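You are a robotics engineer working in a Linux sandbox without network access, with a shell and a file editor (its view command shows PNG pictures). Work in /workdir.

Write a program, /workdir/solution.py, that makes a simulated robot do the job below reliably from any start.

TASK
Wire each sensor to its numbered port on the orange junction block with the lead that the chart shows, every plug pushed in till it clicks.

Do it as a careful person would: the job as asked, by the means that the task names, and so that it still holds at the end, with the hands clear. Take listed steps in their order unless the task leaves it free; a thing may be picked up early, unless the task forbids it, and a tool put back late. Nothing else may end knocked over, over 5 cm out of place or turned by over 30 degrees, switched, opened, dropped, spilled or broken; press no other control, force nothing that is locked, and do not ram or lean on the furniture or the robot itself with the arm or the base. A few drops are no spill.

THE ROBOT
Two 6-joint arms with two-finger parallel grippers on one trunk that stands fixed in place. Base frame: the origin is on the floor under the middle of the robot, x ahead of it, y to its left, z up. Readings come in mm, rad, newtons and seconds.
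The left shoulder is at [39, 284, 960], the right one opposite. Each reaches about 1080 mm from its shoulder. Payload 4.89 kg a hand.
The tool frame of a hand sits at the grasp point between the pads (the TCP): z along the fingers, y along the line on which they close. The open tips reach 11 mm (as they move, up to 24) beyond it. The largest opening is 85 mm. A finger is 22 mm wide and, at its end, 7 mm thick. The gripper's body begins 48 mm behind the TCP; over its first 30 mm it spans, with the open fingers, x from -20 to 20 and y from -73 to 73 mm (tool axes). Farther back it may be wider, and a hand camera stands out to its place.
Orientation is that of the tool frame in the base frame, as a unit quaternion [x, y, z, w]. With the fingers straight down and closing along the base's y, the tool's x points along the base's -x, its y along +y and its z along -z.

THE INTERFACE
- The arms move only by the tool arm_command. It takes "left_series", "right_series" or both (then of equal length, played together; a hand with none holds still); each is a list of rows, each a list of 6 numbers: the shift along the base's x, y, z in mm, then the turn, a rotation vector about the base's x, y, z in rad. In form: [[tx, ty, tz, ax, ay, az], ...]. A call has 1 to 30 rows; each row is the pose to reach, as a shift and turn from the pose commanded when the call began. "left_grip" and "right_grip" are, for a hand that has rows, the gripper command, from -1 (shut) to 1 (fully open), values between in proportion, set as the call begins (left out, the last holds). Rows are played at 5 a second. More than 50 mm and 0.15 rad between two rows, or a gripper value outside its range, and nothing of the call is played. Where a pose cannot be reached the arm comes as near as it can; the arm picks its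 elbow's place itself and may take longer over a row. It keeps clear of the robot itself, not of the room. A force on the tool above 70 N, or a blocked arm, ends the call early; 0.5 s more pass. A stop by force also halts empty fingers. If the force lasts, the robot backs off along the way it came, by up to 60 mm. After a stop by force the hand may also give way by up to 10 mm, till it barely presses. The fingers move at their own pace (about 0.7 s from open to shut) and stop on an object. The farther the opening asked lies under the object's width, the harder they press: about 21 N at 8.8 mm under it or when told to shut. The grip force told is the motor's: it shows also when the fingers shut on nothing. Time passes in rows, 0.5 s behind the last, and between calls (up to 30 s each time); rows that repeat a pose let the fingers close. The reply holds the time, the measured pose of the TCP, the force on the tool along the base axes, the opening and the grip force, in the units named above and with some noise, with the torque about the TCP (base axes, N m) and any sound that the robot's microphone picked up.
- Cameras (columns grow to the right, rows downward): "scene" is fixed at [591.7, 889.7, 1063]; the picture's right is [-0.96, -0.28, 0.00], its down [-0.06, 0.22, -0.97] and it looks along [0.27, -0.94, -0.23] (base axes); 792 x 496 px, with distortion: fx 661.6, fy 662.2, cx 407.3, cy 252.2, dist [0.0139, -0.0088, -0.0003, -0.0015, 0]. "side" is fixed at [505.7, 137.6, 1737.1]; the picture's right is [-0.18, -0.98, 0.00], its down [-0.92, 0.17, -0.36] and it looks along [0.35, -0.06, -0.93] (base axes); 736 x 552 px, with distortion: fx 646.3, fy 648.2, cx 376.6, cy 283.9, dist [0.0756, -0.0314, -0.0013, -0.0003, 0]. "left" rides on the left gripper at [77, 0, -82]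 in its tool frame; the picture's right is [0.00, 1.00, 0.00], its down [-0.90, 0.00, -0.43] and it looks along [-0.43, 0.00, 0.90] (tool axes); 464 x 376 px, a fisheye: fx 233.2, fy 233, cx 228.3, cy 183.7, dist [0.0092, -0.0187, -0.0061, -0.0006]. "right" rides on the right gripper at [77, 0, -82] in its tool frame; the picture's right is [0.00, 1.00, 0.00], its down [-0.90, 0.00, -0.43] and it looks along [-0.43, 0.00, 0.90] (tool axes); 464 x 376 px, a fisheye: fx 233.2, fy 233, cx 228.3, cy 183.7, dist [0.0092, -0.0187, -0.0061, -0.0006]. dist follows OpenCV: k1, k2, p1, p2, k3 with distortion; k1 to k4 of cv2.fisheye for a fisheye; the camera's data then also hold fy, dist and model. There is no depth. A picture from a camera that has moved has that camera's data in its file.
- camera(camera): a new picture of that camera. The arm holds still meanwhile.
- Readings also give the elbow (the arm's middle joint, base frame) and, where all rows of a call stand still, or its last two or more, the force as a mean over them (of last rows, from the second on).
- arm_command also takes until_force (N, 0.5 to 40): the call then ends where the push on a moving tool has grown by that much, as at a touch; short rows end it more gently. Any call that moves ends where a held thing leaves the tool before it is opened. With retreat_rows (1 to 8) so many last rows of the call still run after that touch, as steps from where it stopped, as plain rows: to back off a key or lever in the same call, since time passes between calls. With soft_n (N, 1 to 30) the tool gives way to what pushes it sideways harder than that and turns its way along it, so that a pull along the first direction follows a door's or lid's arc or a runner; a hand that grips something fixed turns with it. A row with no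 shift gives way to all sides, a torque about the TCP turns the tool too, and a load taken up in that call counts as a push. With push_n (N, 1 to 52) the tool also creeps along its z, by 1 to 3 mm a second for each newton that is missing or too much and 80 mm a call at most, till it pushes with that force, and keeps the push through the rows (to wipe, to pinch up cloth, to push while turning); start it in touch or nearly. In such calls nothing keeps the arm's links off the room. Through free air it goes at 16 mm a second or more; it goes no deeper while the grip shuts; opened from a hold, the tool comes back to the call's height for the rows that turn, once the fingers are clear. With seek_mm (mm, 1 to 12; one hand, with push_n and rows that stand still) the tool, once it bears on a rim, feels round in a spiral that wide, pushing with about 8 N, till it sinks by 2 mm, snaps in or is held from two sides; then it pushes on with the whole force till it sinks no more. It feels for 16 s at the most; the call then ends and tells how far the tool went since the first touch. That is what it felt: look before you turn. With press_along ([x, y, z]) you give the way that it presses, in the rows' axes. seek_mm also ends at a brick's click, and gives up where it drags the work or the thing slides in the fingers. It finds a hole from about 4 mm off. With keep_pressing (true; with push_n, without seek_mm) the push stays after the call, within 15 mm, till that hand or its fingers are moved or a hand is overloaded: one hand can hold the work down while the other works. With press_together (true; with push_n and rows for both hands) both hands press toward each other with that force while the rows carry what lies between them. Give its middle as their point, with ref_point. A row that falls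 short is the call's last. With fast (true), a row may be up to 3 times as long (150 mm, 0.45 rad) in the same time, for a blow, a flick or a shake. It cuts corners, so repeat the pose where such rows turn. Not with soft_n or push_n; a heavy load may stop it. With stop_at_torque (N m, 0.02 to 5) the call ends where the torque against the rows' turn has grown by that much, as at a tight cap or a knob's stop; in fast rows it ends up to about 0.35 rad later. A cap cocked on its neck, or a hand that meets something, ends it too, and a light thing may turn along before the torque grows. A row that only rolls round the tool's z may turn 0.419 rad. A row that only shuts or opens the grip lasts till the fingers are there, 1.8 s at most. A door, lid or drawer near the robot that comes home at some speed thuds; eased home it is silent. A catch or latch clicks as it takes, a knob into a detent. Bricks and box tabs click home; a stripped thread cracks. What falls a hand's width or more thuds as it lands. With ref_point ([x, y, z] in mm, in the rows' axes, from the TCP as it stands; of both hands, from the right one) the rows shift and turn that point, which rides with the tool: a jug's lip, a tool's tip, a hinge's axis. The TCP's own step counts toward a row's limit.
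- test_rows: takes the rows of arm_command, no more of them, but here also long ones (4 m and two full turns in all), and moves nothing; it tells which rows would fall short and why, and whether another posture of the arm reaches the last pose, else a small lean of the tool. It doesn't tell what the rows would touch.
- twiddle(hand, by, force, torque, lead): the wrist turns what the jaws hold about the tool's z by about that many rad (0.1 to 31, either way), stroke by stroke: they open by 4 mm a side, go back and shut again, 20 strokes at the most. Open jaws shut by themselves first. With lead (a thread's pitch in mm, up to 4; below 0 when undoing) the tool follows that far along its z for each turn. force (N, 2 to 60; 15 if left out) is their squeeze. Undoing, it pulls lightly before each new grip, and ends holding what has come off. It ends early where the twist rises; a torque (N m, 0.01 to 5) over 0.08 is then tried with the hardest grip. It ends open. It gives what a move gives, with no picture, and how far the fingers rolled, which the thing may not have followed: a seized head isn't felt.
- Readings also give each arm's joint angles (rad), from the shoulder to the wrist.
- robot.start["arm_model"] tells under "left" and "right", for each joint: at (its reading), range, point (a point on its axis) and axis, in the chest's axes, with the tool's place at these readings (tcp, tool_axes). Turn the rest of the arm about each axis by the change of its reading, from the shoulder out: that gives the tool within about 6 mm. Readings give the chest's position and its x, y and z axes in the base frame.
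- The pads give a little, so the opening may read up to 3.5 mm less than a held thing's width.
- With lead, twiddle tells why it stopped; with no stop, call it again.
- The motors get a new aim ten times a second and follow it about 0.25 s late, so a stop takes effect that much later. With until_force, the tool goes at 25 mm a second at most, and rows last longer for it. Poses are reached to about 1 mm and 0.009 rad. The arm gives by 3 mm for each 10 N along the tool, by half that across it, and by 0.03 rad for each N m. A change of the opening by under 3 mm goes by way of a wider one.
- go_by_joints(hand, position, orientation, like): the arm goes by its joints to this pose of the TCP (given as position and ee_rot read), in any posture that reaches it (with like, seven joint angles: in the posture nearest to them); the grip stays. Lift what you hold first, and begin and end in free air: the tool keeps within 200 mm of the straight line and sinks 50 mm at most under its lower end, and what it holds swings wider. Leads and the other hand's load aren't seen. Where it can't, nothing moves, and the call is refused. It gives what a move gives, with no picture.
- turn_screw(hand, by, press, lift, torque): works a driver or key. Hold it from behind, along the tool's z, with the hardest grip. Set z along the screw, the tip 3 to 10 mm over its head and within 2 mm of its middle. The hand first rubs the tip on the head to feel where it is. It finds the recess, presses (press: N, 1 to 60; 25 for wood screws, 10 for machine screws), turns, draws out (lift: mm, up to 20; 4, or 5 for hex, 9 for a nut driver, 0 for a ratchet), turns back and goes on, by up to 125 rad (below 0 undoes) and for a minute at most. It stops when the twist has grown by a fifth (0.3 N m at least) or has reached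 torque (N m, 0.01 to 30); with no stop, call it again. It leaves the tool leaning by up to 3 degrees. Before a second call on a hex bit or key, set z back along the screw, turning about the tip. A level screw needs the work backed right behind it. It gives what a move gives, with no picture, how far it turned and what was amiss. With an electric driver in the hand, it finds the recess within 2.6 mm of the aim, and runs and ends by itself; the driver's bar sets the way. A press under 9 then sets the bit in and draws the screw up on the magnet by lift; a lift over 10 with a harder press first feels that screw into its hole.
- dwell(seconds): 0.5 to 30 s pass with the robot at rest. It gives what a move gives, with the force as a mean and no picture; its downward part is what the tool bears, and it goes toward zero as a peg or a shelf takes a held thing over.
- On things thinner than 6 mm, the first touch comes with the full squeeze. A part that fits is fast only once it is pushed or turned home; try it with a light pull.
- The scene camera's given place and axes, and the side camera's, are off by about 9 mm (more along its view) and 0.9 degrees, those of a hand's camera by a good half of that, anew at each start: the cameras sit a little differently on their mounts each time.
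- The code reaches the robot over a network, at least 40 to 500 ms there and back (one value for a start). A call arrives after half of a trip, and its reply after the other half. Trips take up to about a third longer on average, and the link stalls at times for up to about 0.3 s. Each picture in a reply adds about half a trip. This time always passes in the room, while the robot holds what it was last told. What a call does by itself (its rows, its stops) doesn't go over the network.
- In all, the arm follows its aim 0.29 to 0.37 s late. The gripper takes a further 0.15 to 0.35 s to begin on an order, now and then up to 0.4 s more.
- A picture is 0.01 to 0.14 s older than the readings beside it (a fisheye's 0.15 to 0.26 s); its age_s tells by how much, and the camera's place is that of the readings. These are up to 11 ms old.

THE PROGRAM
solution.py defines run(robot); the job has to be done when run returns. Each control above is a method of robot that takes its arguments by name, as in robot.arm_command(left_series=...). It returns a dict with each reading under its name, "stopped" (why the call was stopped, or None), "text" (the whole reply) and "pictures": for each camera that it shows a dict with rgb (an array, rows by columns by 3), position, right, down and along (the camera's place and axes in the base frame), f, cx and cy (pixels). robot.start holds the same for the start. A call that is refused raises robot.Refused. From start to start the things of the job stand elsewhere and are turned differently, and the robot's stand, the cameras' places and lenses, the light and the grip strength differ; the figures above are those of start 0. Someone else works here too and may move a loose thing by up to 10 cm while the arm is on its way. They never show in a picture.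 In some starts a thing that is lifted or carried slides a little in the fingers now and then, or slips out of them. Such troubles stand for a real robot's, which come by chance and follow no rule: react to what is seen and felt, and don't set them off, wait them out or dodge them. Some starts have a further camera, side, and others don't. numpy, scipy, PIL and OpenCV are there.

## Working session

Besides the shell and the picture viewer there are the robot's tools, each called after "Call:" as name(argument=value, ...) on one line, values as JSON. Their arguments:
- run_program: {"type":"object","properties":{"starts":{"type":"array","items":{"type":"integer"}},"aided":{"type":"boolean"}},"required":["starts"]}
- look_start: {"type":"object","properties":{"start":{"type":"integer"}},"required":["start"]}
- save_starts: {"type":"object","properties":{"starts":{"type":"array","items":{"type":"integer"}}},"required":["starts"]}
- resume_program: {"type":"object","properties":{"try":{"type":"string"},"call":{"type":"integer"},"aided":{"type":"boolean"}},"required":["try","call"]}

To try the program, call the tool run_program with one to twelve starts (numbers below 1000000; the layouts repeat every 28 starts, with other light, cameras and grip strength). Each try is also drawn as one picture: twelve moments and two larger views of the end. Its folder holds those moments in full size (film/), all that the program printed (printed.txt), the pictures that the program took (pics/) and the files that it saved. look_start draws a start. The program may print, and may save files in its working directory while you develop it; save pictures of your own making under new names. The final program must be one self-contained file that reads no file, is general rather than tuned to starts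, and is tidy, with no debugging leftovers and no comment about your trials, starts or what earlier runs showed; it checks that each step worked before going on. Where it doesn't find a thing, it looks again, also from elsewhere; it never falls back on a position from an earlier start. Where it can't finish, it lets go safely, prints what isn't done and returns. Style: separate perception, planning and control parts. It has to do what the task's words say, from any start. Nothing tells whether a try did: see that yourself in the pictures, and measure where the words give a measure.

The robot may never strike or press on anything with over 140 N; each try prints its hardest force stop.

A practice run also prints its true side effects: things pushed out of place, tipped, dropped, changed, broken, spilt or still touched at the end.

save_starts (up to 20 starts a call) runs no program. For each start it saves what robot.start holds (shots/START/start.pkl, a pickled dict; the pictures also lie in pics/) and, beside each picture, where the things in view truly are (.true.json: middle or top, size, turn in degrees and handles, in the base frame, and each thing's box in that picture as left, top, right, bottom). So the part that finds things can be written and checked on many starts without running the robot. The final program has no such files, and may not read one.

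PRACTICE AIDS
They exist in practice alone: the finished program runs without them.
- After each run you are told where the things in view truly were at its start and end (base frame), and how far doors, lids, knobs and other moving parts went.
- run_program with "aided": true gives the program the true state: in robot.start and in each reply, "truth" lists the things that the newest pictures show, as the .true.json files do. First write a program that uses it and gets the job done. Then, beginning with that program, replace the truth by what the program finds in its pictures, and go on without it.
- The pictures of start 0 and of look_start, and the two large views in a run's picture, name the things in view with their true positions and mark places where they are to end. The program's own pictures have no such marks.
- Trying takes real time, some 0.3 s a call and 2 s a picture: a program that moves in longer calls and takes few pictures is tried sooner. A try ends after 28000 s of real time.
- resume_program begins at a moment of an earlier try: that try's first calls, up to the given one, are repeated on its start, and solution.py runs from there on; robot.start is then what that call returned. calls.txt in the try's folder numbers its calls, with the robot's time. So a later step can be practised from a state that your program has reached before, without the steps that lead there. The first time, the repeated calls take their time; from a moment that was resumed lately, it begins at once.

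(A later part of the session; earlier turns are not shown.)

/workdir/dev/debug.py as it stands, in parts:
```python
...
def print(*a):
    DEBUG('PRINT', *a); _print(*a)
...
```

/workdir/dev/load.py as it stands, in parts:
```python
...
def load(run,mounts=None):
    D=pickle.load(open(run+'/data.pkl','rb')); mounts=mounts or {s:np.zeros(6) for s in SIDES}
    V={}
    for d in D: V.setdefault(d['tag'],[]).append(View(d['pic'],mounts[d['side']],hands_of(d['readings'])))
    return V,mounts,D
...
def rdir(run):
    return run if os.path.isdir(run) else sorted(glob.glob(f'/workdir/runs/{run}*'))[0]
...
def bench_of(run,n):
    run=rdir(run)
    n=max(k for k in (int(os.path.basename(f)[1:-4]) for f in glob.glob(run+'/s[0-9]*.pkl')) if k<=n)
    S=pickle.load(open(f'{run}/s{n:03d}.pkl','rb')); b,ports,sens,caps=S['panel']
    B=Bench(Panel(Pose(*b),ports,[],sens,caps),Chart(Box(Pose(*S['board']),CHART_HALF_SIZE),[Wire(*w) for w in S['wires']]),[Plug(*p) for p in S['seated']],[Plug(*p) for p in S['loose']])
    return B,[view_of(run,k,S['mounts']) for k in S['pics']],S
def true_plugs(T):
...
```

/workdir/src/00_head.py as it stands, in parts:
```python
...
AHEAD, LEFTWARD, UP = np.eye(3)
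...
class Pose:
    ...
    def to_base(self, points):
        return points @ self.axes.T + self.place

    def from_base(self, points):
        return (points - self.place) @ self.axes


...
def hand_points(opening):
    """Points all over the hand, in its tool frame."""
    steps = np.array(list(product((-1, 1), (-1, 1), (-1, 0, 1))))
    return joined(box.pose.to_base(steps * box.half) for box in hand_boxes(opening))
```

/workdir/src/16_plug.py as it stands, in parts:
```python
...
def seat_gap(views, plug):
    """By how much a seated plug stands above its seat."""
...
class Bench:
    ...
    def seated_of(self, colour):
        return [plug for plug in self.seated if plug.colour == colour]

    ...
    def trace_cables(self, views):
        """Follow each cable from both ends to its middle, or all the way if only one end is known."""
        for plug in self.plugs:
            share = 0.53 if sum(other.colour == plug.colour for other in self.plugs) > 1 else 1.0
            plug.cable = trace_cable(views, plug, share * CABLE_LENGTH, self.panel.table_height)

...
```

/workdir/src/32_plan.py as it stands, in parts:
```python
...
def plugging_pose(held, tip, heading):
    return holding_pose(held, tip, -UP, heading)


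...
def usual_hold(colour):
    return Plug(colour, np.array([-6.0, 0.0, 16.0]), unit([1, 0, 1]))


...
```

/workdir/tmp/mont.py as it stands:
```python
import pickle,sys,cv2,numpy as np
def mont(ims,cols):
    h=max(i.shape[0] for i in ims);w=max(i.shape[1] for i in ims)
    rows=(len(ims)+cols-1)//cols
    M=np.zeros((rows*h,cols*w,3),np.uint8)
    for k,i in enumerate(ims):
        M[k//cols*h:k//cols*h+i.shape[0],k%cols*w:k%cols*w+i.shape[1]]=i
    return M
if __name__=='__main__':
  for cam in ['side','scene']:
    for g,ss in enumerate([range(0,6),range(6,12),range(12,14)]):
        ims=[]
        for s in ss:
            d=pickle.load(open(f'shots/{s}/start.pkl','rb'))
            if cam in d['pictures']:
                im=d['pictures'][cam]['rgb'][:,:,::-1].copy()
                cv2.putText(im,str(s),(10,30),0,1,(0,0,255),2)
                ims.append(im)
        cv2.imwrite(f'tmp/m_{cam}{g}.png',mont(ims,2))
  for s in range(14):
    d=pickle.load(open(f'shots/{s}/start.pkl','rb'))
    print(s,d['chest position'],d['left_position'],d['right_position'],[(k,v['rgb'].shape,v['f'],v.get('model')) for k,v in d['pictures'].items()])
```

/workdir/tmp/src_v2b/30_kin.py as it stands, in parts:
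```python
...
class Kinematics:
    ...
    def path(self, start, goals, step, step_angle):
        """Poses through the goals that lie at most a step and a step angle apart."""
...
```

```bash
cd /workdir && cat dev/sp.py dev/lg.py && python3 dev/lg.py 012_start2 150 310 220; ls runs/012_start2/ | head -20; ls runs/012_start2/film
```

```text
# usage: sp.py run scale cols callnumbers...   -> tmp/a.png
exec(open('/workdir/dev/load.py').read())
run,scale,cols=sys.argv[1],float(sys.argv[2]),int(sys.argv[3]); ims=[]
for a in sys.argv[4:]:
    f=sorted(glob.glob(rdir(run)+f'/film/{int(a[1:]):02d}_*'))[0] if a[0]=='f' else pic_path(run,int(a))
    im=cv2.imread(f); im=cv2.resize(im,None,fx=scale,fy=scale,interpolation=cv2.INTER_CUBIC if scale>=1 else cv2.INTER_AREA)
    cv2.putText(im,a,(5,18),0,0.6,(0,0,255),2); ims.append(im)
cv2.imwrite('/workdir/tmp/a.png',mont(ims,cols))
import sys,glob,re
# usage: lg.py run from to [width]
run=sorted(glob.glob(f'/workdir/runs/{sys.argv[1]}*'))[0]; a,b=int(sys.argv[2]),int(sys.argv[3]); w=int(sys.argv[4]) if len(sys.argv)>4 else 130
for l in open(run+'/log.txt'):
    m=re.match(r'\[(\d+) ',l)
    if m and a<=int(m[1])<=b: print(re.sub(r' +',' ',l.rstrip())[:w])
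print('pics',[int(f[-7:-4]) for f in sorted(glob.glob(run+'/v*.pkl')) if a<=int(f[-7:-4])<=b])
[161 486s] survey 8 pur(86,155,0;101)0.63 pur(77,199,0;101)0.63 bla(-205,93,0;-76)0.69 bla(-216,137,0;-76)0.64 gre(217,84,0;89)0.65 gre(219,157,0;76)0.60 yel(-7,163,0;-39)0.63 yel(-24,194,0;-53)0.62
[161 486s] STEP right blu(240,0,50;-180)0.00 FLIP cost 1.5 at 295 open 26 pitch 89 yaw 0 roll 0
[166 513s] grip cost 1.5 at 295 open 26 pitch 89 yaw 0 roll 0
[167 515s] landed [-1.66 -0.79 -0.71] [ 0.8 -0.1 -0.1]
[168 518s] gap 3.4 28.6 [-0.15 0.2 -0.01]
[201 633s] survey 8 pur(86,155,0;101)0.69 pur(77,199,0;101)0.66 bla(-205,93,0;-76)0.70 bla(-216,137,0;-76)0.64 gre(217,84,0;88)0.72 gre(219,157,0;76)0.66 yel(-8,163,0;-39)0.63 yel(-24,194,0;-53)0.62
[201 633s] STEP left bla(-216,137,0;-76)0.64 PLUG IN 175 cost 4.0 at 38 open 45 pitch 45 yaw 40 roll 0
[206 659s] close 0.89 bla(-216,137,0;-76)0.71 err [0.6 0.9 0.8] tilt 90/90 ang 2
[208 665s] close 0.87 bla(-216,137,0;-76)0.75 err [0.5 1. 0.8] tilt 90/90 ang 2
[209 667s] grip cost 4.0 at 38 open 45 pitch 45 yaw 40 roll 0
[210 669s] landed [-0.32 -1.06 -0.87] [-0.3 0.4 0.2]
[211 672s] gap 14.3 28.7 [0.15 0.12 1.38]
[228 740s] held 0.95 dtip [-1.65 -0.08 -4.59] dang 0.6 prior err [ 0.8 -0.4 5.3] tilt 0/3 ang 4 seen err [-0.6 -0.5 0.7] tilt 1/3 ang 4 F [0.4 0.2 0.9]
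[233 759s] low [ 0.24 -0.18 2.12] [ 0.5 0.5 -0.4]
[235 762s] touch [-0.33 -0.31 -3.9 ] [-0.1 -0.4 -3.2]
[236 762s] heard snap
[236 766s] push 10.4 [-1.77 2.11 10.59] ['snap']
[240 778s] TUG stopped in row 10 (l [ 1.6 0.3 -1.2] [ 710. -194.2 864.8]
[248 808s] TUG stopped in row 20 (l [ 1. -0.1 -3.6] [ 721.4 -192.1 894.4]
[257 840s] TUG stopped in row 13 (l [ 1.3 0.9 -3. ] [ 726.1 -192.5 905.7]
[280 948s] TUG the force grew [ 3.3 -3. -5.8] [ 692.8 -156.3 886.7]
[288 976s] TUG stopped in row 20 (l [ 1.9 -2.3 -3.9] [ 695.6 -160.1 900.8]
[304 1047s] TUG the force grew [ 3.2 0.7 -8.6] [ 684.8 -146. 882.6]
[304 1047s] PRINT Giving up: a cable clings to the left hand.
[304 1047s] real 1035 cpu 56
[304 1047s] PRINT Not wired: ['purple', 'black', 'green', 'yellow']
pics [151, 152, 154, 155, 157, 158, 160, 161, 191, 192, 194, 195, 197, 198, 200, 201, 206, 208, 227, 228, 241, 242, 249, 250, 258, 259, 281, 282, 289, 290]
calls.txt
film
film.png
h053.pkl
h112.pkl
h131.pkl
h228.pkl
log.txt
pics
printed.txt
s030.pkl
s083.pkl
s161.pkl
s201.pkl
solution.py
v002.pkl
v003.pkl
v005.pkl
v006.pkl
v008.pkl
00_0s.png
01_37s.png
02_83s.png
03_109s.png
04_166s.png
05_234s.png
06_331s.png
07_472s.png
08_653s.png
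09_767s.png
10_898s.png
11_1047s.png
```

View /workdir/runs/012_start2/film.png

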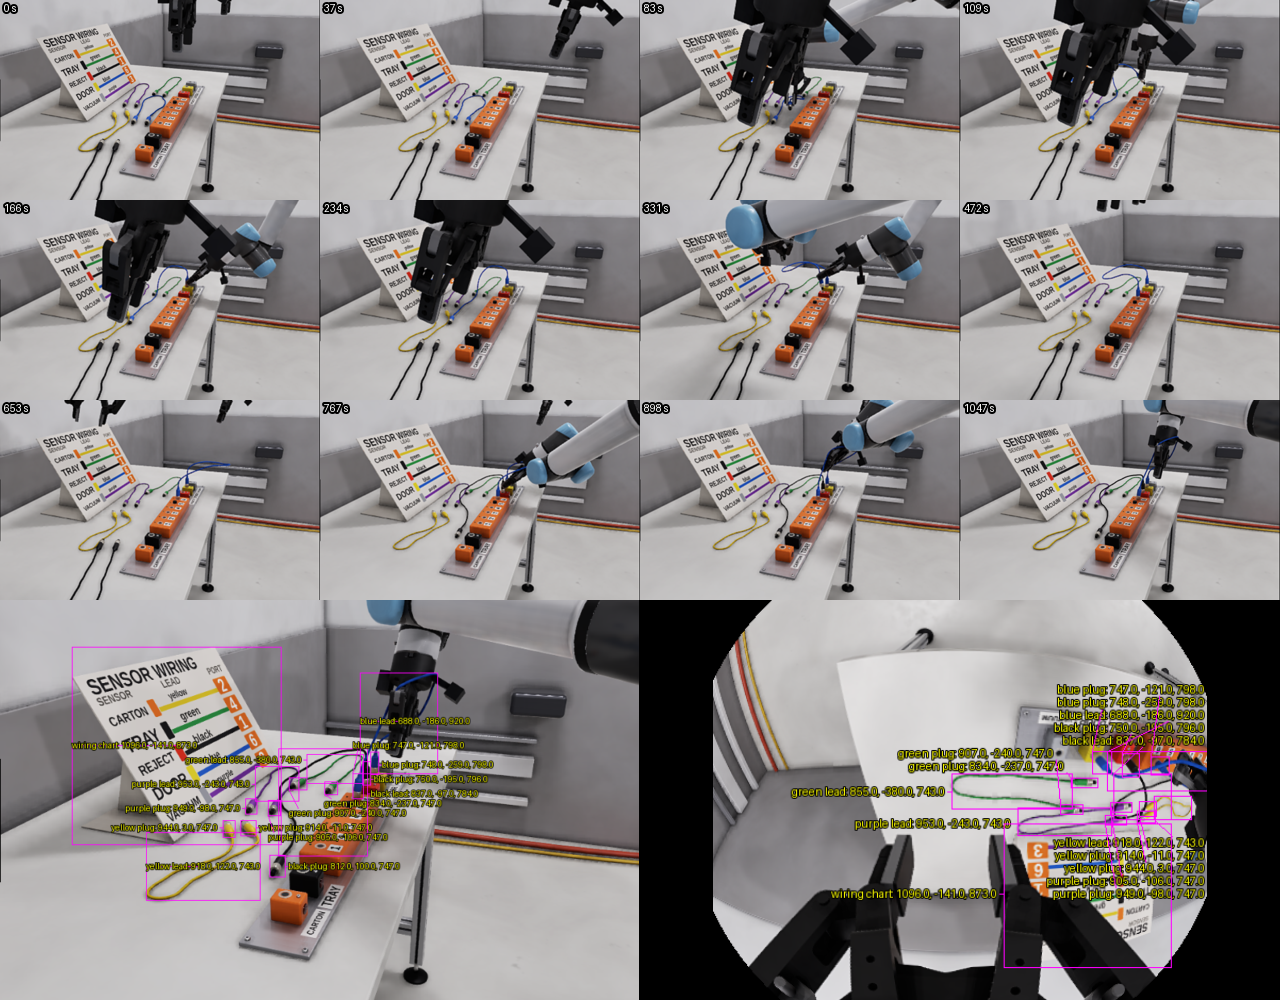

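```bash
cd /workdir && cat > tmp/crop.py <<'E'
import sys,glob,cv2,numpy as np
# crop.py run x0 y0 x1 y1 scale cols frames...
run=sorted(glob.glob(f'/workdir/runs/{sys.argv[1]}*'))[0]
x0,y0,x1,y1=map(int,sys.argv[2:6]); sc=float(sys.argv[6]); cols=int(sys.argv[7]); ims=[]
for a in sys.argv[8:]:
    f=sorted(glob.glob(run+f'/film/{int(a):02d}_*'))[0]
    im=cv2.imread(f); im=cv2.resize(im[y0:y1,x0:x1],None,fx=sc,fy=sc,interpolation=cv2.INTER_CUBIC)
    cv2.putText(im,f.split('/')[-1],(5,18),0,0.6,(0,0,255),2); ims.append(im)
while len(ims)%cols: ims.append(ims[0]*0)
cv2.imwrite('/workdir/tmp/a.png',np.vstack([np.hstack(ims[i:i+cols]) for i in range(0,len(ims),cols)]))
E
python3 -c "
import cv2;print(cv2.imread('/workdir/runs/012_start2/film/08_653s.png').shape)"; python3 tmp/crop.py 012_start2 380 0 720 280 1.8 2 8 9 10 11
```

```text
(400, 640, 3)
```

View /workdir/tmp/a.png

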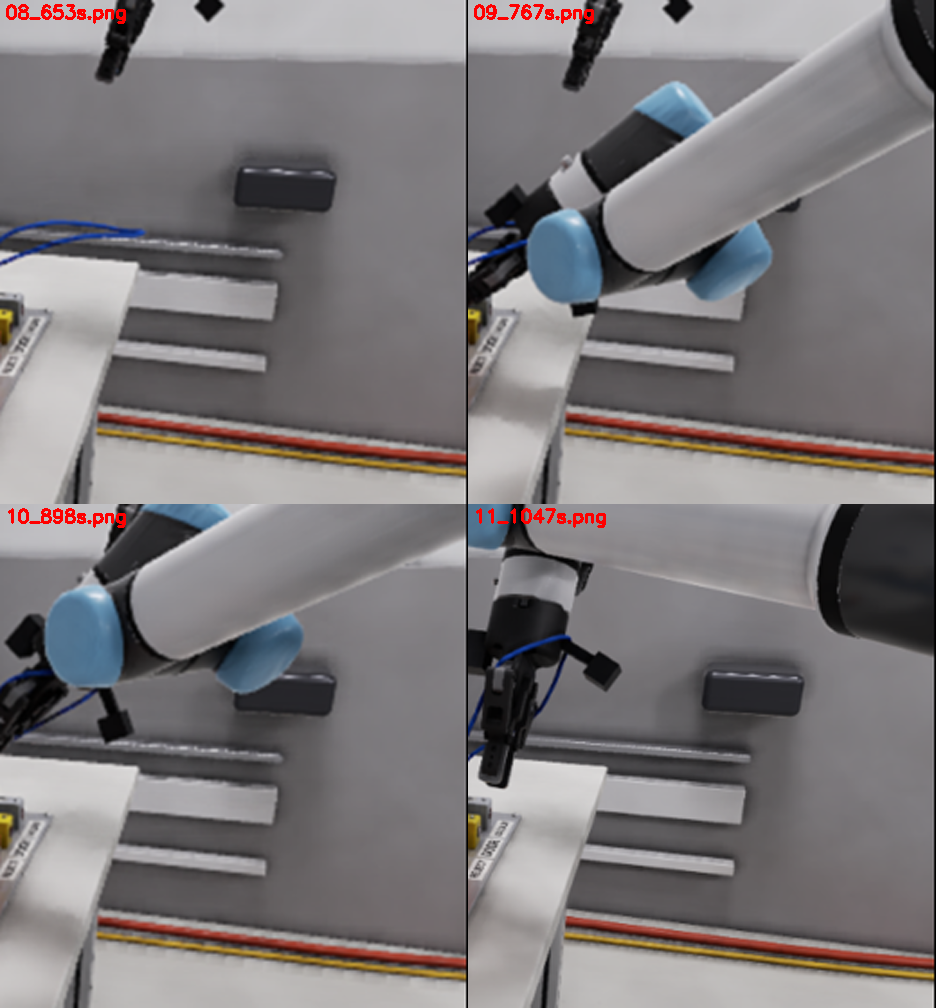

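```bash
cd /workdir && cat dev/load.py tmp/t6.py dev/cloud.py dev/ed.py; python3 -c "
import pickle
d=pickle.load(open('runs/012_start2/v201.pkl','rb'))
for t in d['truth']:
    if 'blue' in t['name']: print(t)
"
```

```text
import glob,pickle,sys,json,time
sys.path.insert(0,'/workdir/tmp'); sys.path.insert(0,'/workdir/dev')
def DEBUG(*a): print(*[np.round(x,2) if isinstance(x,(float,np.ndarray,np.floating)) else x for x in a])
for _f in sorted(glob.glob('/workdir/src/*.py')): exec(compile(open(_f).read(),_f,'exec'))
from mont import mont
np.set_printoptions(precision=2,suppress=True,linewidth=200)
def hands_of(r): return [(Pose(np.array(r[s+'_position']),Rotation.from_quat(r[s+'_ee_rot']).as_matrix()),r[s+'_finger_gap']) for s in SIDES]
def load(run,mounts=None):
    D=pickle.load(open(run+'/data.pkl','rb')); mounts=mounts or {s:np.zeros(6) for s in SIDES}
    V={}
    for d in D: V.setdefault(d['tag'],[]).append(View(d['pic'],mounts[d['side']],hands_of(d['readings'])))
    return V,mounts,D
RUNS=sorted(glob.glob('/workdir/runs/00[56]_start*'),key=lambda r:int(r.split('start')[-1]))
def u8(a): return np.clip(a*200,0,255).astype(np.uint8)[...,::-1].copy() if a.ndim==3 else cv2.cvtColor(np.clip(a*255,0,255).astype(np.uint8),cv2.COLOR_GRAY2BGR)

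import os
def rdir(run):
    return run if os.path.isdir(run) else sorted(glob.glob(f'/workdir/runs/{run}*'))[0]
def pic_path(run,n):
    run=rdir(run)
    vs=sorted(int(os.path.basename(f)[1:-4]) for f in glob.glob(run+'/v*.pkl'))
    ps=sorted((f for f in glob.glob(run+'/pics/*.png') if not os.path.basename(f).startswith('000') and ('left' in os.path.basename(f) or 'right' in os.path.basename(f))),key=lambda f:int(os.path.basename(f).split('_')[0]))
    return ps[len(ps)-len(vs)+vs.index(n)]
def raw(run,n):
    d=pickle.load(open(f'{rdir(run)}/v{n:03d}.pkl','rb')); d['pic']['rgb']=cv2.imread(pic_path(run,n))[...,::-1]; return d
def view_of(run,n,mounts):
    d=raw(run,n); v=View(d['pic'],mounts[d['side']],[(p,round(g)) for p,g in hands_of(d['readings'])]); v.d=d; return v
def bench_of(run,n):
    run=rdir(run)
    n=max(k for k in (int(os.path.basename(f)[1:-4]) for f in glob.glob(run+'/s[0-9]*.pkl')) if k<=n)
    S=pickle.load(open(f'{run}/s{n:03d}.pkl','rb')); b,ports,sens,caps=S['panel']
    B=Bench(Panel(Pose(*b),ports,[],sens,caps),Chart(Box(Pose(*S['board']),CHART_HALF_SIZE),[Wire(*w) for w in S['wires']]),[Plug(*p) for p in S['seated']],[Plug(*p) for p in S['loose']])
    return B,[view_of(run,k,S['mounts']) for k in S['pics']],S
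def true_plugs(T):
    out = []
    for t in T or []:
        if 'plug' in t['name']:
            col = t['name'].split()[0]; c = np.array(t['centre']); a = None
            for L in T:
                if L['name'] == col + ' lead':
                    cs = np.array(L['corners']); d = np.abs(np.linalg.norm(cs - c, axis=1) - 27.5)
                    if d.min() < 1.5: a = unit(c - cs[np.argmin(d)])
            out.append((col, c, a, t))
    return out
__name__='x'
exec(open('/workdir/dev/cloud.py').read())
def DEBUG_THERE(p,s): pass
st=pickle.load(open('/workdir/shots/0/start.pkl','rb')); K={s:Kinematics(s,st) for s in SIDES}
def g2(g): return f"{g.side} {g.plug.colour} {B.panel.block.from_base(g.plug.point(g.from_tip)).round()} cost {g.cost:.1f} at {g.from_tip:.0f} open {g.opening:.0f} pitch {np.degrees(angle_between(g.held.axis, UP)):.0f} yaw {np.degrees(angle_between(g.held.to_base(g.pose).axis, g.plug.axis)):.0f}"
ims=[]
for a in sys.argv[1:]:
    run,n=a.split(':'); B,V,S=bench_of(run,int(n)); B.trace_cables(V)
    t=time.time(); s=next_step(B,K,defaultdict(Effort))
    print(a,{k[:3]:round(float(v),1) for k,v in lead_costs(B).items()})
    if s is None: print('   none'); ims.append(draw(B,a)); continue
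    g=s.grip; t1=time.time()-t; t=time.time(); L=B.loose; B.loose=[p for p in L if p is not s.plug]; arm=K[g.side]; extra=[]
    if s.action==PLUG_IN: way=carrying_way(g.held,g.pose,s.socket,plugging_heading(g.held,seated_plug(g.held.colour,s.socket),B,arm),B,arm)
    elif s.action==FLIP: way=flipping_way(s.plug,g.from_tip,g.held,g.pose,B)
    else:
        goal=laying_pose(g.held,g,g.pose,s.socket,B,K); way=laying_way(g.held,g,g.pose,goal,B,arm) if goal else []
        extra=list(g.held.to_base(goal).point(np.arange(0,55.,3))) if goal else []
    print('  ',s.action,g2(g),round(t1,1),round(time.time()-t,1),'unreach',sum(not arm.reaches(p) for p in way)); B.loose=L
    ims.append(draw(B,a,marks=[g.held.to_base(p).point(g.from_tip if s.action!=PLUG_IN else 0.) for p in way]+extra))
cv2.imwrite('/workdir/tmp/a.png',mont(ims,3))
# usage: cloud.py run:n ...  -> tmp/a.png: top and front views of the traced cables
exec(open('/workdir/dev/load.py').read())
COL=dict(black=(0,0,0),yellow=(0,190,220),green=(0,150,0),blue=(255,60,0),purple=(180,0,160))
def draw(B,title='',k=float(os.environ.get('K',0.45)),marks=()):
    top=np.full((int(530*k),int(1100*k),3),255,np.uint8); fr=np.full((int(220*k),int(1100*k),3),235,np.uint8)
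    def P(p):
        l=B.panel.block.from_base(p); return (int((l[0]+520)*k),int((330-l[1])*k)),(int((l[0]+520)*k),int((175-l[2])*k))
    for s in B.panel.sockets:
        a,b=P(s); cv2.circle(top,a,4,(0,120,255),1); cv2.circle(fr,b,3,(0,120,255),1)
    for q in B.plugs:
        for p in q.cable:
            a,b=P(p); cv2.circle(top,a,1,COL[q.colour],-1); cv2.circle(fr,b,1,COL[q.colour],-1)
    for p in marks:
        a,b=P(p); cv2.circle(top,a,2,(0,0,255),1); cv2.circle(fr,b,2,(0,0,255),1)
    for p in B.loose+B.seated:
        (a,b),(c,d)=P(p.tip),P(p.point(55.0)); cv2.line(top,a,c,COL[p.colour],4); cv2.line(fr,b,d,COL[p.colour],4); cv2.circle(top,a,3,(128,128,128),-1)
    im=np.vstack([top,fr]); cv2.putText(im,title,(5,18),0,0.6,(0,0,255),2); return im
if __name__=='__main__':
    ims=[]
    for a in sys.argv[1:]:
        run,n=a.split(':'); B,V,S=bench_of(run,int(n)); t=time.time()
        B.trace_cables(V); ims.append(draw(B,a))
    cv2.imwrite('/workdir/tmp/a.png',mont(ims,min(3,len(ims))))
def sub(f,a,b,n=1):
    s=open(f).read()
    assert s.count(a)>=1,(f,'missing',a[:60])
    assert n==0 or s.count(a)==n,(f,'count',s.count(a),a[:60])
    open(f,'w').write(s.replace(a,b))
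def between(f,a,b,new):
    s=open(f).read(); i=s.index(a); j=s.index(b,i+1) if b else len(s)
    open(f,'w').write(s[:i]+new+s[j:])
{'name': 'blue lead', 'centre': [670.0, -194.0, 883.0], 'corners': [[590.0, -215.0, 897.0], [749.0, -261.0, 845.0], [749.0, -121.0, 824.0], [595.0, -166.0, 906.0]], 'top_z': 908.0}
{'name': 'blue plug', 'centre': [750.0, -260.0, 797.0], 'size': [14.0, 14.0, 55.0], 'yaw': -1.0, 'tilt': 1, 'foot_top_z': [769.0, 824.0]}
{'name': 'blue plug', 'centre': [749.0, -120.0, 797.0], 'size': [14.0, 14.0, 55.0], 'yaw': -89.0, 'tilt': 1, 'foot_top_z': [769.0, 824.0]}
```

```bash
cd /workdir && cat > tmp/t9.py <<'E'
exec(open('/workdir/dev/load.py').read())
ims=[]
for a in sys.argv[1:]:
    run,n=a.split(':'); B,V,S=bench_of(run,int(n)); B.trace_cables(V)
    k=0.9; im=np.full((int(500*k),int(400*k),3),255,np.uint8)
    def P(p):
        l=B.panel.block.from_base(p); return (int((l[0]+30)*k),int((30-l[1])*k)),(int((l[1]+300)*k),int((440-l[2])*k))
    for s in B.panel.sockets:
        for q in P(s): cv2.circle(im,q,4,(0,120,255),1)
    for q in B.seated_of('blue'):
        for p in q.cable:
            for r in P(p): cv2.circle(im,r,2,(255,60,0),-1)
    for v in V:
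        for t in v.d['truth']:
            if t['name']=='blue lead':
                for c in t['corners']:
                    for r in P(np.array(c)): cv2.circle(im,r,4,(0,0,0),1)
    s=[s for s in B.panel.sockets if abs(B.panel.block.from_base(s)[0]-175)<9][0]
    H=plugging_pose(usual_hold('black'),s-10*UP,B.panel.away)
    for p in H.to_base(hand_points(14)):
        for r in P(p): cv2.circle(im,r,1,(0,0,255),-1)
    cv2.putText(im,a,(5,18),0,0.6,(0,0,255),2); ims.append(im)
cv2.imwrite('/workdir/tmp/a.png',mont(ims,4))
E
python3 tmp/t9.py 012_start0:175 012_start2:201 012_start5:173 012_start6:180 012_start7:178 012_start8:190 012_start9:175 012_start9:339
```

```text
(no output)
```

View /workdir/tmp/a.png

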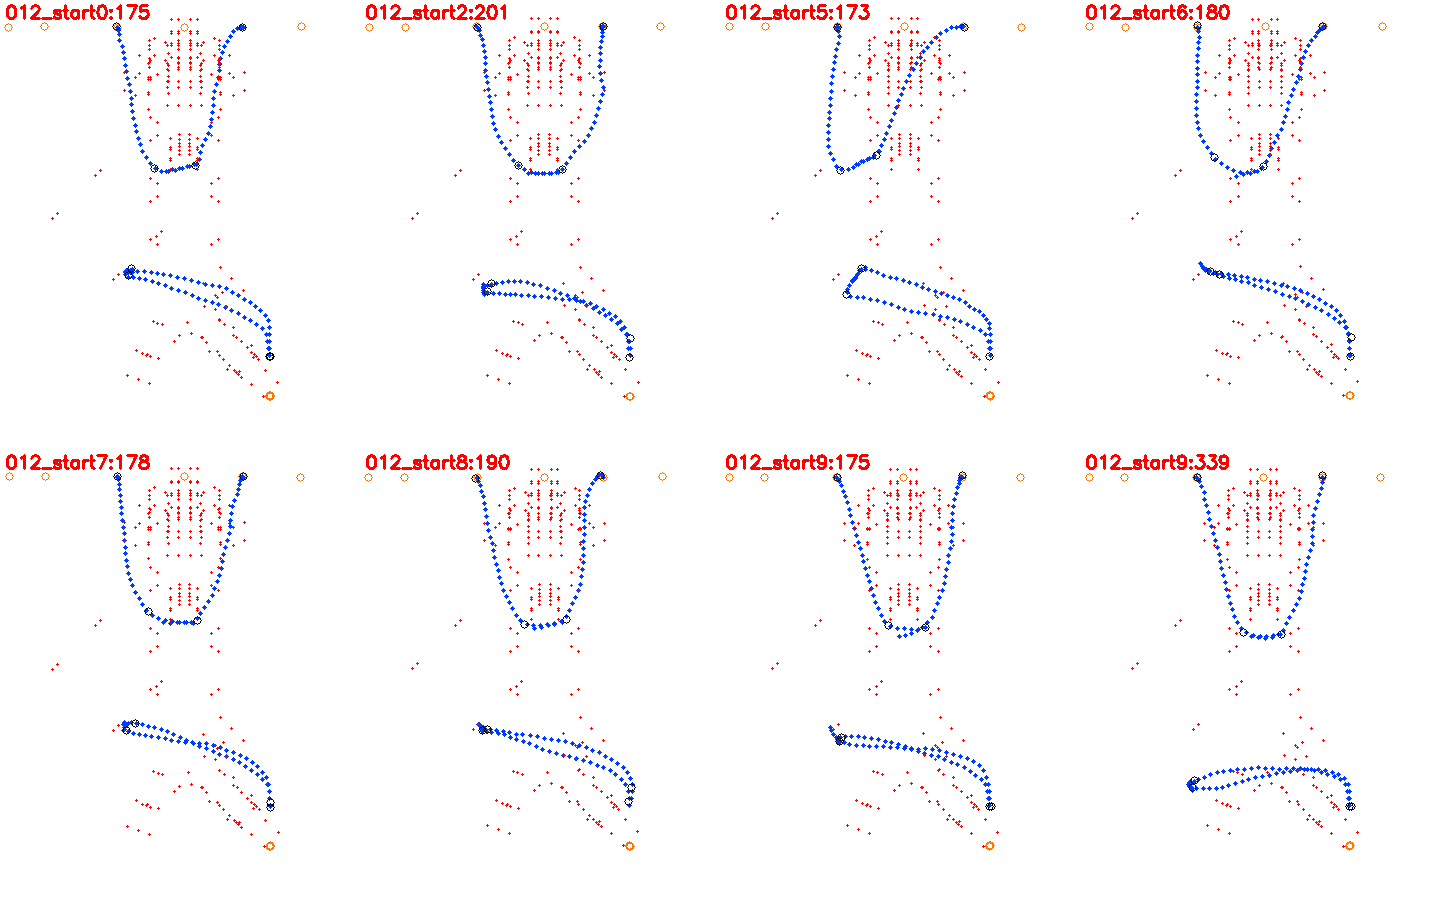

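```bash
cd /workdir && python3 dev/cloud.py 012_start0:384 012_start0:437 012_start0:476 012_start5:284 012_start5:338 012_start5:375 012_start6:283 012_start6:356 012_start8:305 012_start8:650 012_start8:720 012_start9:557; python3 dev/lg.py 012_start7 283 330 200; grep -n "^29[2-5]\|^32[6-9]" runs/012_start7/calls.txt | cut -c1-260
```

```text
[283 792s] survey 8 bla(-163,74,0;-82)0.77 bla(-169,119,0;-82)0.74 gre(261,92,0;105)0.67 gre(251,134,0;102)0.60 yel(-177,163,0;-112)0.69 yel(-161,205,0;-111)0.67
[283 792s] STEP left bla(-169,119,0;-82)0.74 PLUG IN 175 cost 0.0 at 33 open 26 pitch 45 yaw 0 roll 0
[287 809s] close 0.92 bla(-169,119,0;-82)0.78 err [-0.4 -0.3 1.1] tilt 90/90 ang 1
[289 813s] close 0.90 bla(-170,119,0;-82)0.81 err [-0.4 -0.1 1.1] tilt 90/90 ang 1
[290 814s] grip cost 0.0 at 33 open 26 pitch 45 yaw 0 roll 0
[291 816s] landed [-0.31 -0.28 0.19] [ 0.5 0.3 -1.4]
[292 818s] gap 14.5 32.1 [ 0.13 -0.33 0.59]
[294 824s] TUG stopped in row 1 (le [0.1 0.3 0. ] [871.1 151.1 817. ]
[294 824s] PRINT Trying again: the lead has slipped out of the left hand.
[316 882s] survey 8 bla(-164,74,0;-82)0.78 bla(-156,127,0;-83)0.75 gre(261,92,0;104)0.69 gre(251,134,0;102)0.61 yel(-177,163,0;-112)0.69 yel(-161,205,0;-111)0.67
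[316 882s] STEP left bla(-156,127,0;-83)0.75 PLUG IN 175 cost 0.8 at 33 open 20 pitch 45 yaw 0 roll 0
[320 901s] close 0.90 bla(-156,127,0;-84)0.78 err [-0.1 0.3 1.1] tilt 90/90 ang 2
[322 904s] close 0.91 bla(-156,127,0;-84)0.81 err [-0.1 0.4 1.1] tilt 90/90 ang 2
[323 906s] grip cost 0.9 at 33 open 20 pitch 45 yaw 0 roll 0
[324 908s] landed [0.12 0.58 0.69] [-0.3 -0.7 0.3]
[325 909s] gap 14.6 31.8 [ 0.11 0.04 -0.19]
[328 920s] TUG stopped in row 3 (le [ 0.1 -0.8 0. ] [889.9 96.1 829.8]
[328 920s] PRINT Trying again: the lead has slipped out of the left hand.
pics [283, 287, 289, 306, 307, 309, 310, 312, 313, 315, 316, 320, 322]
292:292 818.1 s arm_command
293:293 823.0 s arm_command
294:294 823.9 s arm_command
295:295 825.8 s arm_command
326:326 914.3 s arm_command
327:327 919.0 s arm_command
328:328 920.0 s arm_command
329:329 921.7 s arm_command
```

View /workdir/tmp/a.png

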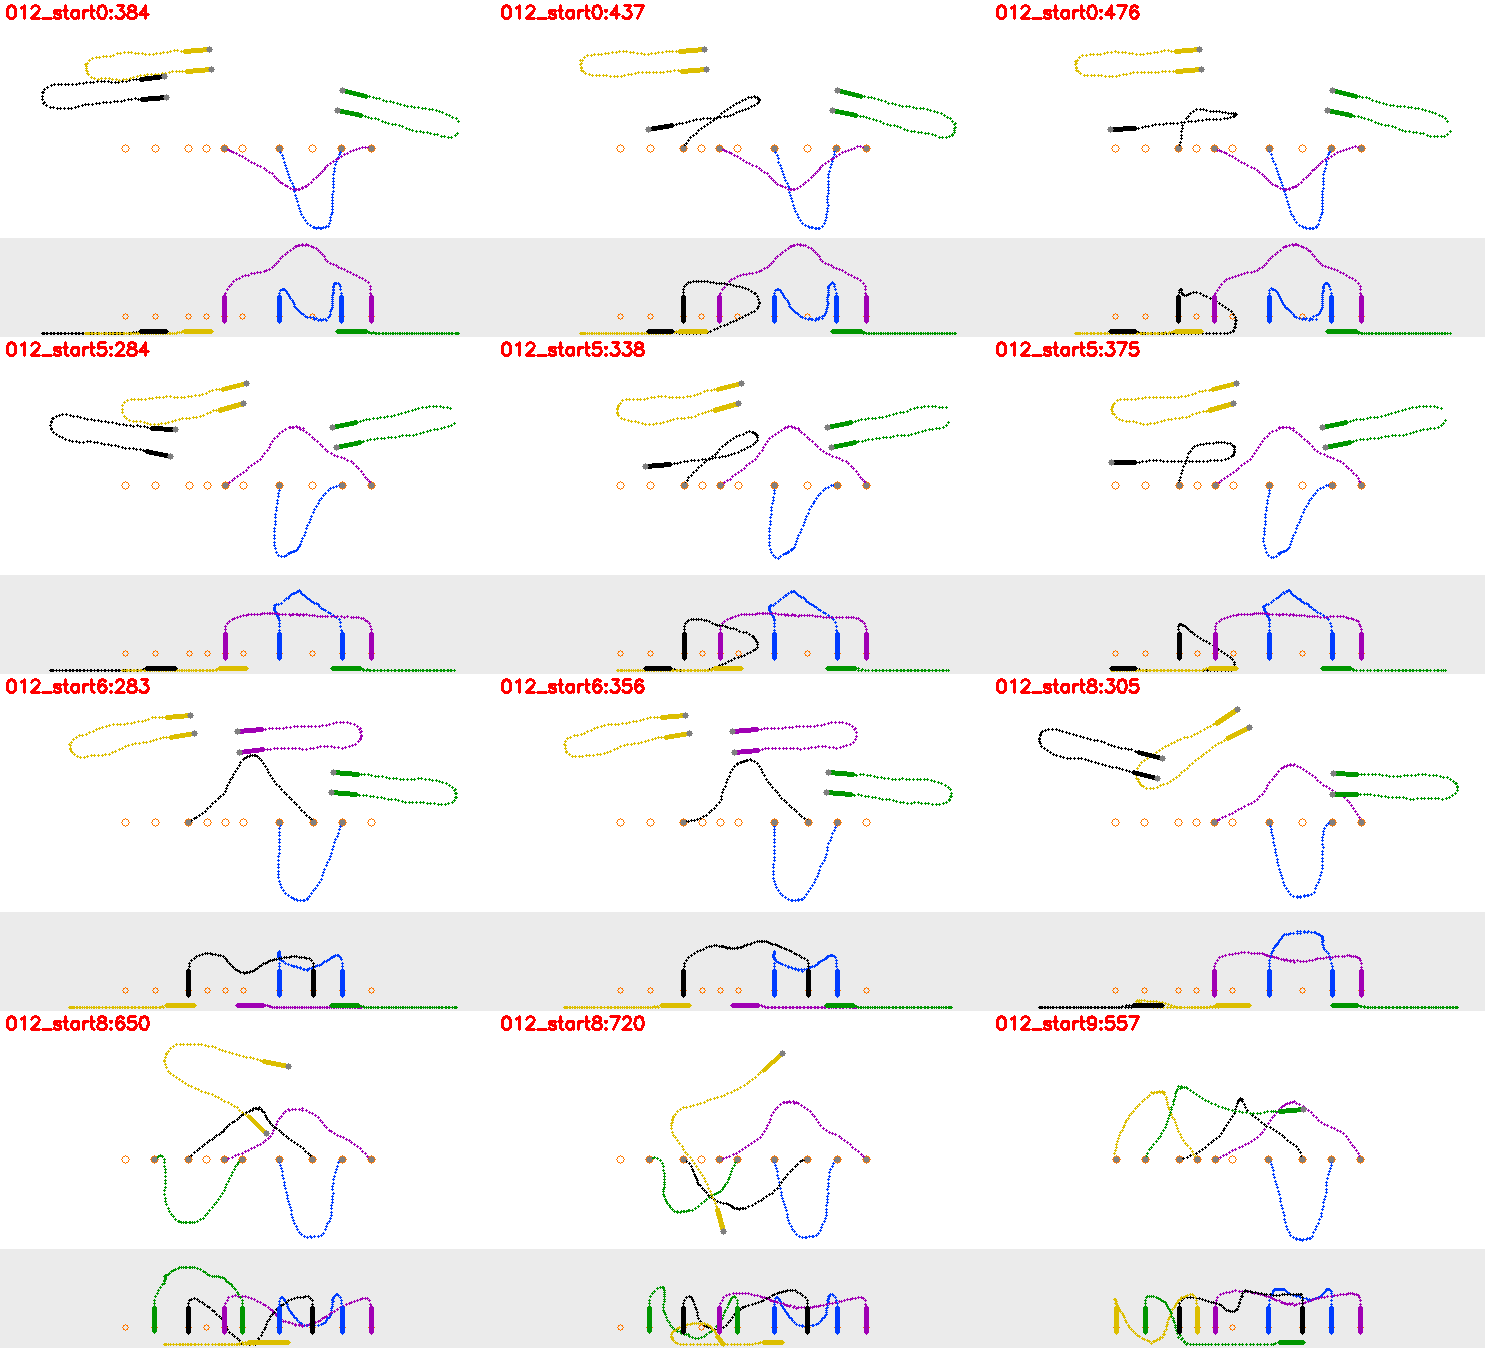

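```bash
cd /workdir && python3 dev/lg.py 012_start0 286 375 120 | tail -9;  python3 dev/lg.py 012_start8 305 375 120 | tail -7; python3 dev/sp.py 012_start0 1.0 4 303 304 315 316 && cp tmp/a.png tmp/b.png && python3 dev/sp.py 012_start8 1.0 4 323 324 337 338 && python3 -c "
import cv2,numpy as np
cv2.imwrite('/workdir/tmp/a.png',cv2.resize(np.vstack([cv2.imread('/workdir/tmp/b.png'),cv2.imread('/workdir/tmp/a.png')]),None,fx=.85,fy=.85))"
```

```text
[291 868s] grip cost 1.5 at 295 open 26 pitch 89 yaw 0 roll 0
[292 870s] landed [-0.05 -0.3 -0.6 ] [-0.6 0.5 0.6]
[293 872s] gap 3.6 20.7 [-0.02 -0.24 0.19]
[302 910s] TUG stopped in row 17 (r [ 1.9 0.5 -0.7] [680.4 -90.9 839.2]
[314 955s] TUG stopped in row 10 (r [ 5.1 1. -2.8] [694.4 -86.6 898.2]
[323 984s] TUG stopped in row 10 (r [ 3.3 -1.9 -3.6] [710.3 -83.8 908.5]
[342 1062s] TUG stopped in row 9 (ri [ 2.9 4.8 -5.4] [719.4 -87.4 964.2]
[351 1097s] TUG stopped in row 20 (r [ 4.1 4.4 -3.6] [683.6 -93.6 950.3]
pics [286, 303, 304, 315, 316, 324, 325, 343, 344, 352, 353, 374, 375]
[311 992s] grip cost 1.5 at 295 open 26 pitch 89 yaw 0 roll 0
[312 995s] landed [ 0.81 -0.68 0.3 ] [-0.4 -0.2 1. ]
[313 997s] gap 3.0 29.3 [-0.15 -0.12 -0.02]
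[322 1033s] TUG stopped in row 9 (ri [0.9 0.6 0.5] [ 693.2 -217.2 836.9]
[336 1089s] TUG stopped in row 9 (ri [ 3.3 3.6 -6. ] [ 707.8 -207.7 955.2]
[345 1122s] TUG stopped in row 15 (r [ 1.6 1.4 -4.4] [ 715.8 -200.7 962.9]
pics [305, 323, 324, 337, 338, 346, 347, 374, 375]
```

View /workdir/tmp/a.png

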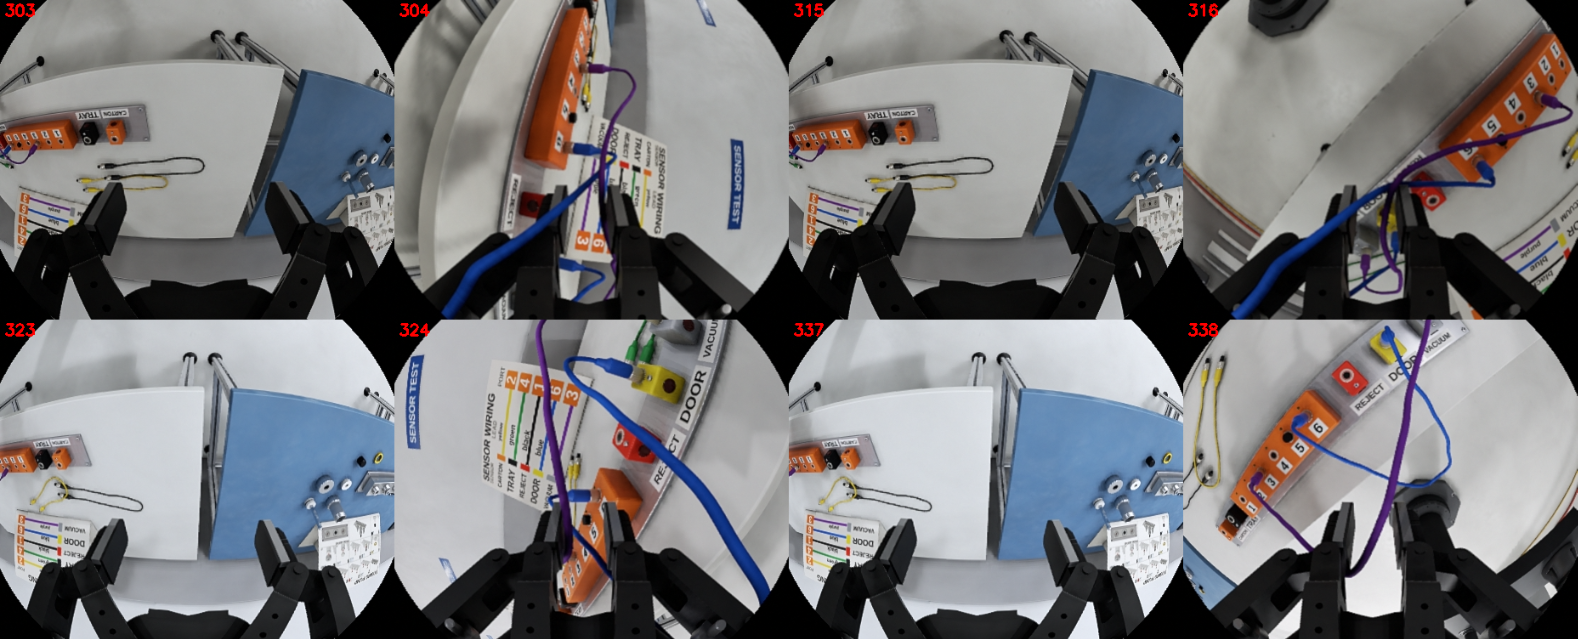

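```bash
cd /workdir && cat > tmp/t7.py <<'E'
exec(open('/workdir/dev/load.py').read())
from multiprocessing import Pool
def one(a):
    run,n=a; B,V,S=bench_of(run,n); T=sum((v.d['truth'] or [] for v in V),[]); out={}
    for p in B.seated:
        t=[t for t in true_plugs(T) if t[0]==p.colour and np.linalg.norm(t[1]-p.middle)<12]
        out[f"{p.colour[:3]}{B.panel.block.from_base(p.middle)[0]:.0f}"]=(seat_gap(V,p),t[0][1][2]-797 if t else np.nan)
    return out
for run in sys.argv[1:]:
    ns=sorted(int(os.path.basename(f)[1:-4]) for f in glob.glob(rdir(run)+'/s[0-9]*.pkl'))
    with Pool(4) as P: R=P.map(one,[(run,n) for n in ns])
    print('==',run)
    for k in R[-1]: print(f'{k:8s}',' '.join(f"{r[k][0]:.1f}"+(f"({r[k][1]:.0f})" if r[k][1]>0 else '') for r in R if k in r))
E
nproc; python3 tmp/t7.py 012_start0 012_start8 012_start5 012_start6
```

```text
2
== 012_start0
blu240   0.5 0.8 0.8 1.0 0.5 1.2(1) 0.8(1) 0.8(1) 0.8(1) 0.8(1) 1.2(1) 1.2(1) 0.8(1) 1.2(1) 1.2(1)
blu100   2.2 2.0 1.8 1.5 1.5 1.2 1.5 1.2 1.5 2.0 1.5 1.8 2.5 2.2
pur305   -0.2 -0.8 -0.5 -0.8 -0.2 -0.5 1.8(1) 2.0(1) 2.0(1) 1.8(1) 1.8(1) 1.8(1)
pur-20   1.8 4.0(3) 3.8(3) 3.5(3) 4.5(3) 4.0(3) 4.0(3) 4.2(3) 4.5(3) 4.0(3) 4.0(3)
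bla-100  4.5 6.0(1) 5.8(1) 5.2(1) 5.5(1) 4.8(1) 5.0(1) 5.2(1) 5.2(1)
bla175   1.0 3.2 1.0 2.8 1.2
yel-241  1.0 0.8 0.8 0.8
yel-60   1.2 2.0 2.0
gre-175  0.2 0.2
gre20    3.0
== 012_start8
blu241   0.8 0.8 0.8 1.0 1.2 1.0 0.5 0.0 0.2 0.5 0.5 0.2 0.2 0.5 0.2
blu100   2.2 1.5 1.8 2.0 1.8 2.0 1.5 1.8 2.2 1.8 1.8 1.8 2.2 1.8
pur306   0.2 0.8 -0.8 -1.0 -1.0 0.0 0.8 -0.2 0.2 -0.2 0.0 0.0
pur-20   1.8 3.5(2) 3.5(2) 3.2(2) 4.0(2) 3.8(2) 3.5(2) 3.2(2) 3.8(2) 3.8(2) 4.2(2)
gre-176  0.2 0.0 0.0 0.5 0.8 0.2 0.0 0.5 0.5
gre20    1.8 2.0 1.5 1.2 1.8 1.5 1.2 1.5
bla175   4.2 3.2 2.8 1.8 2.2 0.8
bla-100  4.5 4.2 3.2 3.8 5.2
yel-241  0.5 1.0
yel-60   0.2
== 012_start5
blu240   2.2 2.0 2.0 1.8 1.8 1.5 1.5 1.2 1.0 1.5 1.5 1.2 1.5
blu100   2.8 2.0 1.8 2.5 1.5 2.2 1.8 1.5 2.0 2.0 2.5 1.8
pur305   0.8 0.5 0.5 0.5 0.5 0.5 0.5 0.5 0.2 0.2
pur-20   1.5 1.8 1.8 2.0 2.2 2.8 2.0 2.2 2.2
bla-100  4.5 6.5 5.5 6.0 5.8 5.8 5.5 5.8
bla175   3.5 2.8 3.0 2.8 3.0 3.2
yel-240  0.5 1.0 0.2 0.5 0.5
yel-60   1.8 1.8 1.8 2.5
gre-175  0.0 0.0 -0.2
gre20    1.8
== 012_start6
blu241   1.2 0.8 1.0 1.2 1.2 0.8 0.8 1.2 1.2 0.8 0.8 0.8 1.0
blu100   2.2 2.8 2.2 2.0 2.2 1.5 2.5 2.8 2.0 2.0 2.5 2.0
bla176   2.5 3.2 1.5 2.8 2.0 2.0 3.0 1.5 2.2 2.2
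bla-100  6.0 6.5 5.0 5.8 5.0 5.5 6.2 5.8 7.8
yel-241  0.8 0.5 0.2 1.2 0.5 0.0
yel-60   2.0 2.0 1.5 2.0 1.5
gre-175  0.2 0.2 0.0 0.0
gre20    2.2 2.2 2.8
pur306   0.2 0.0
pur-20   3.2
```

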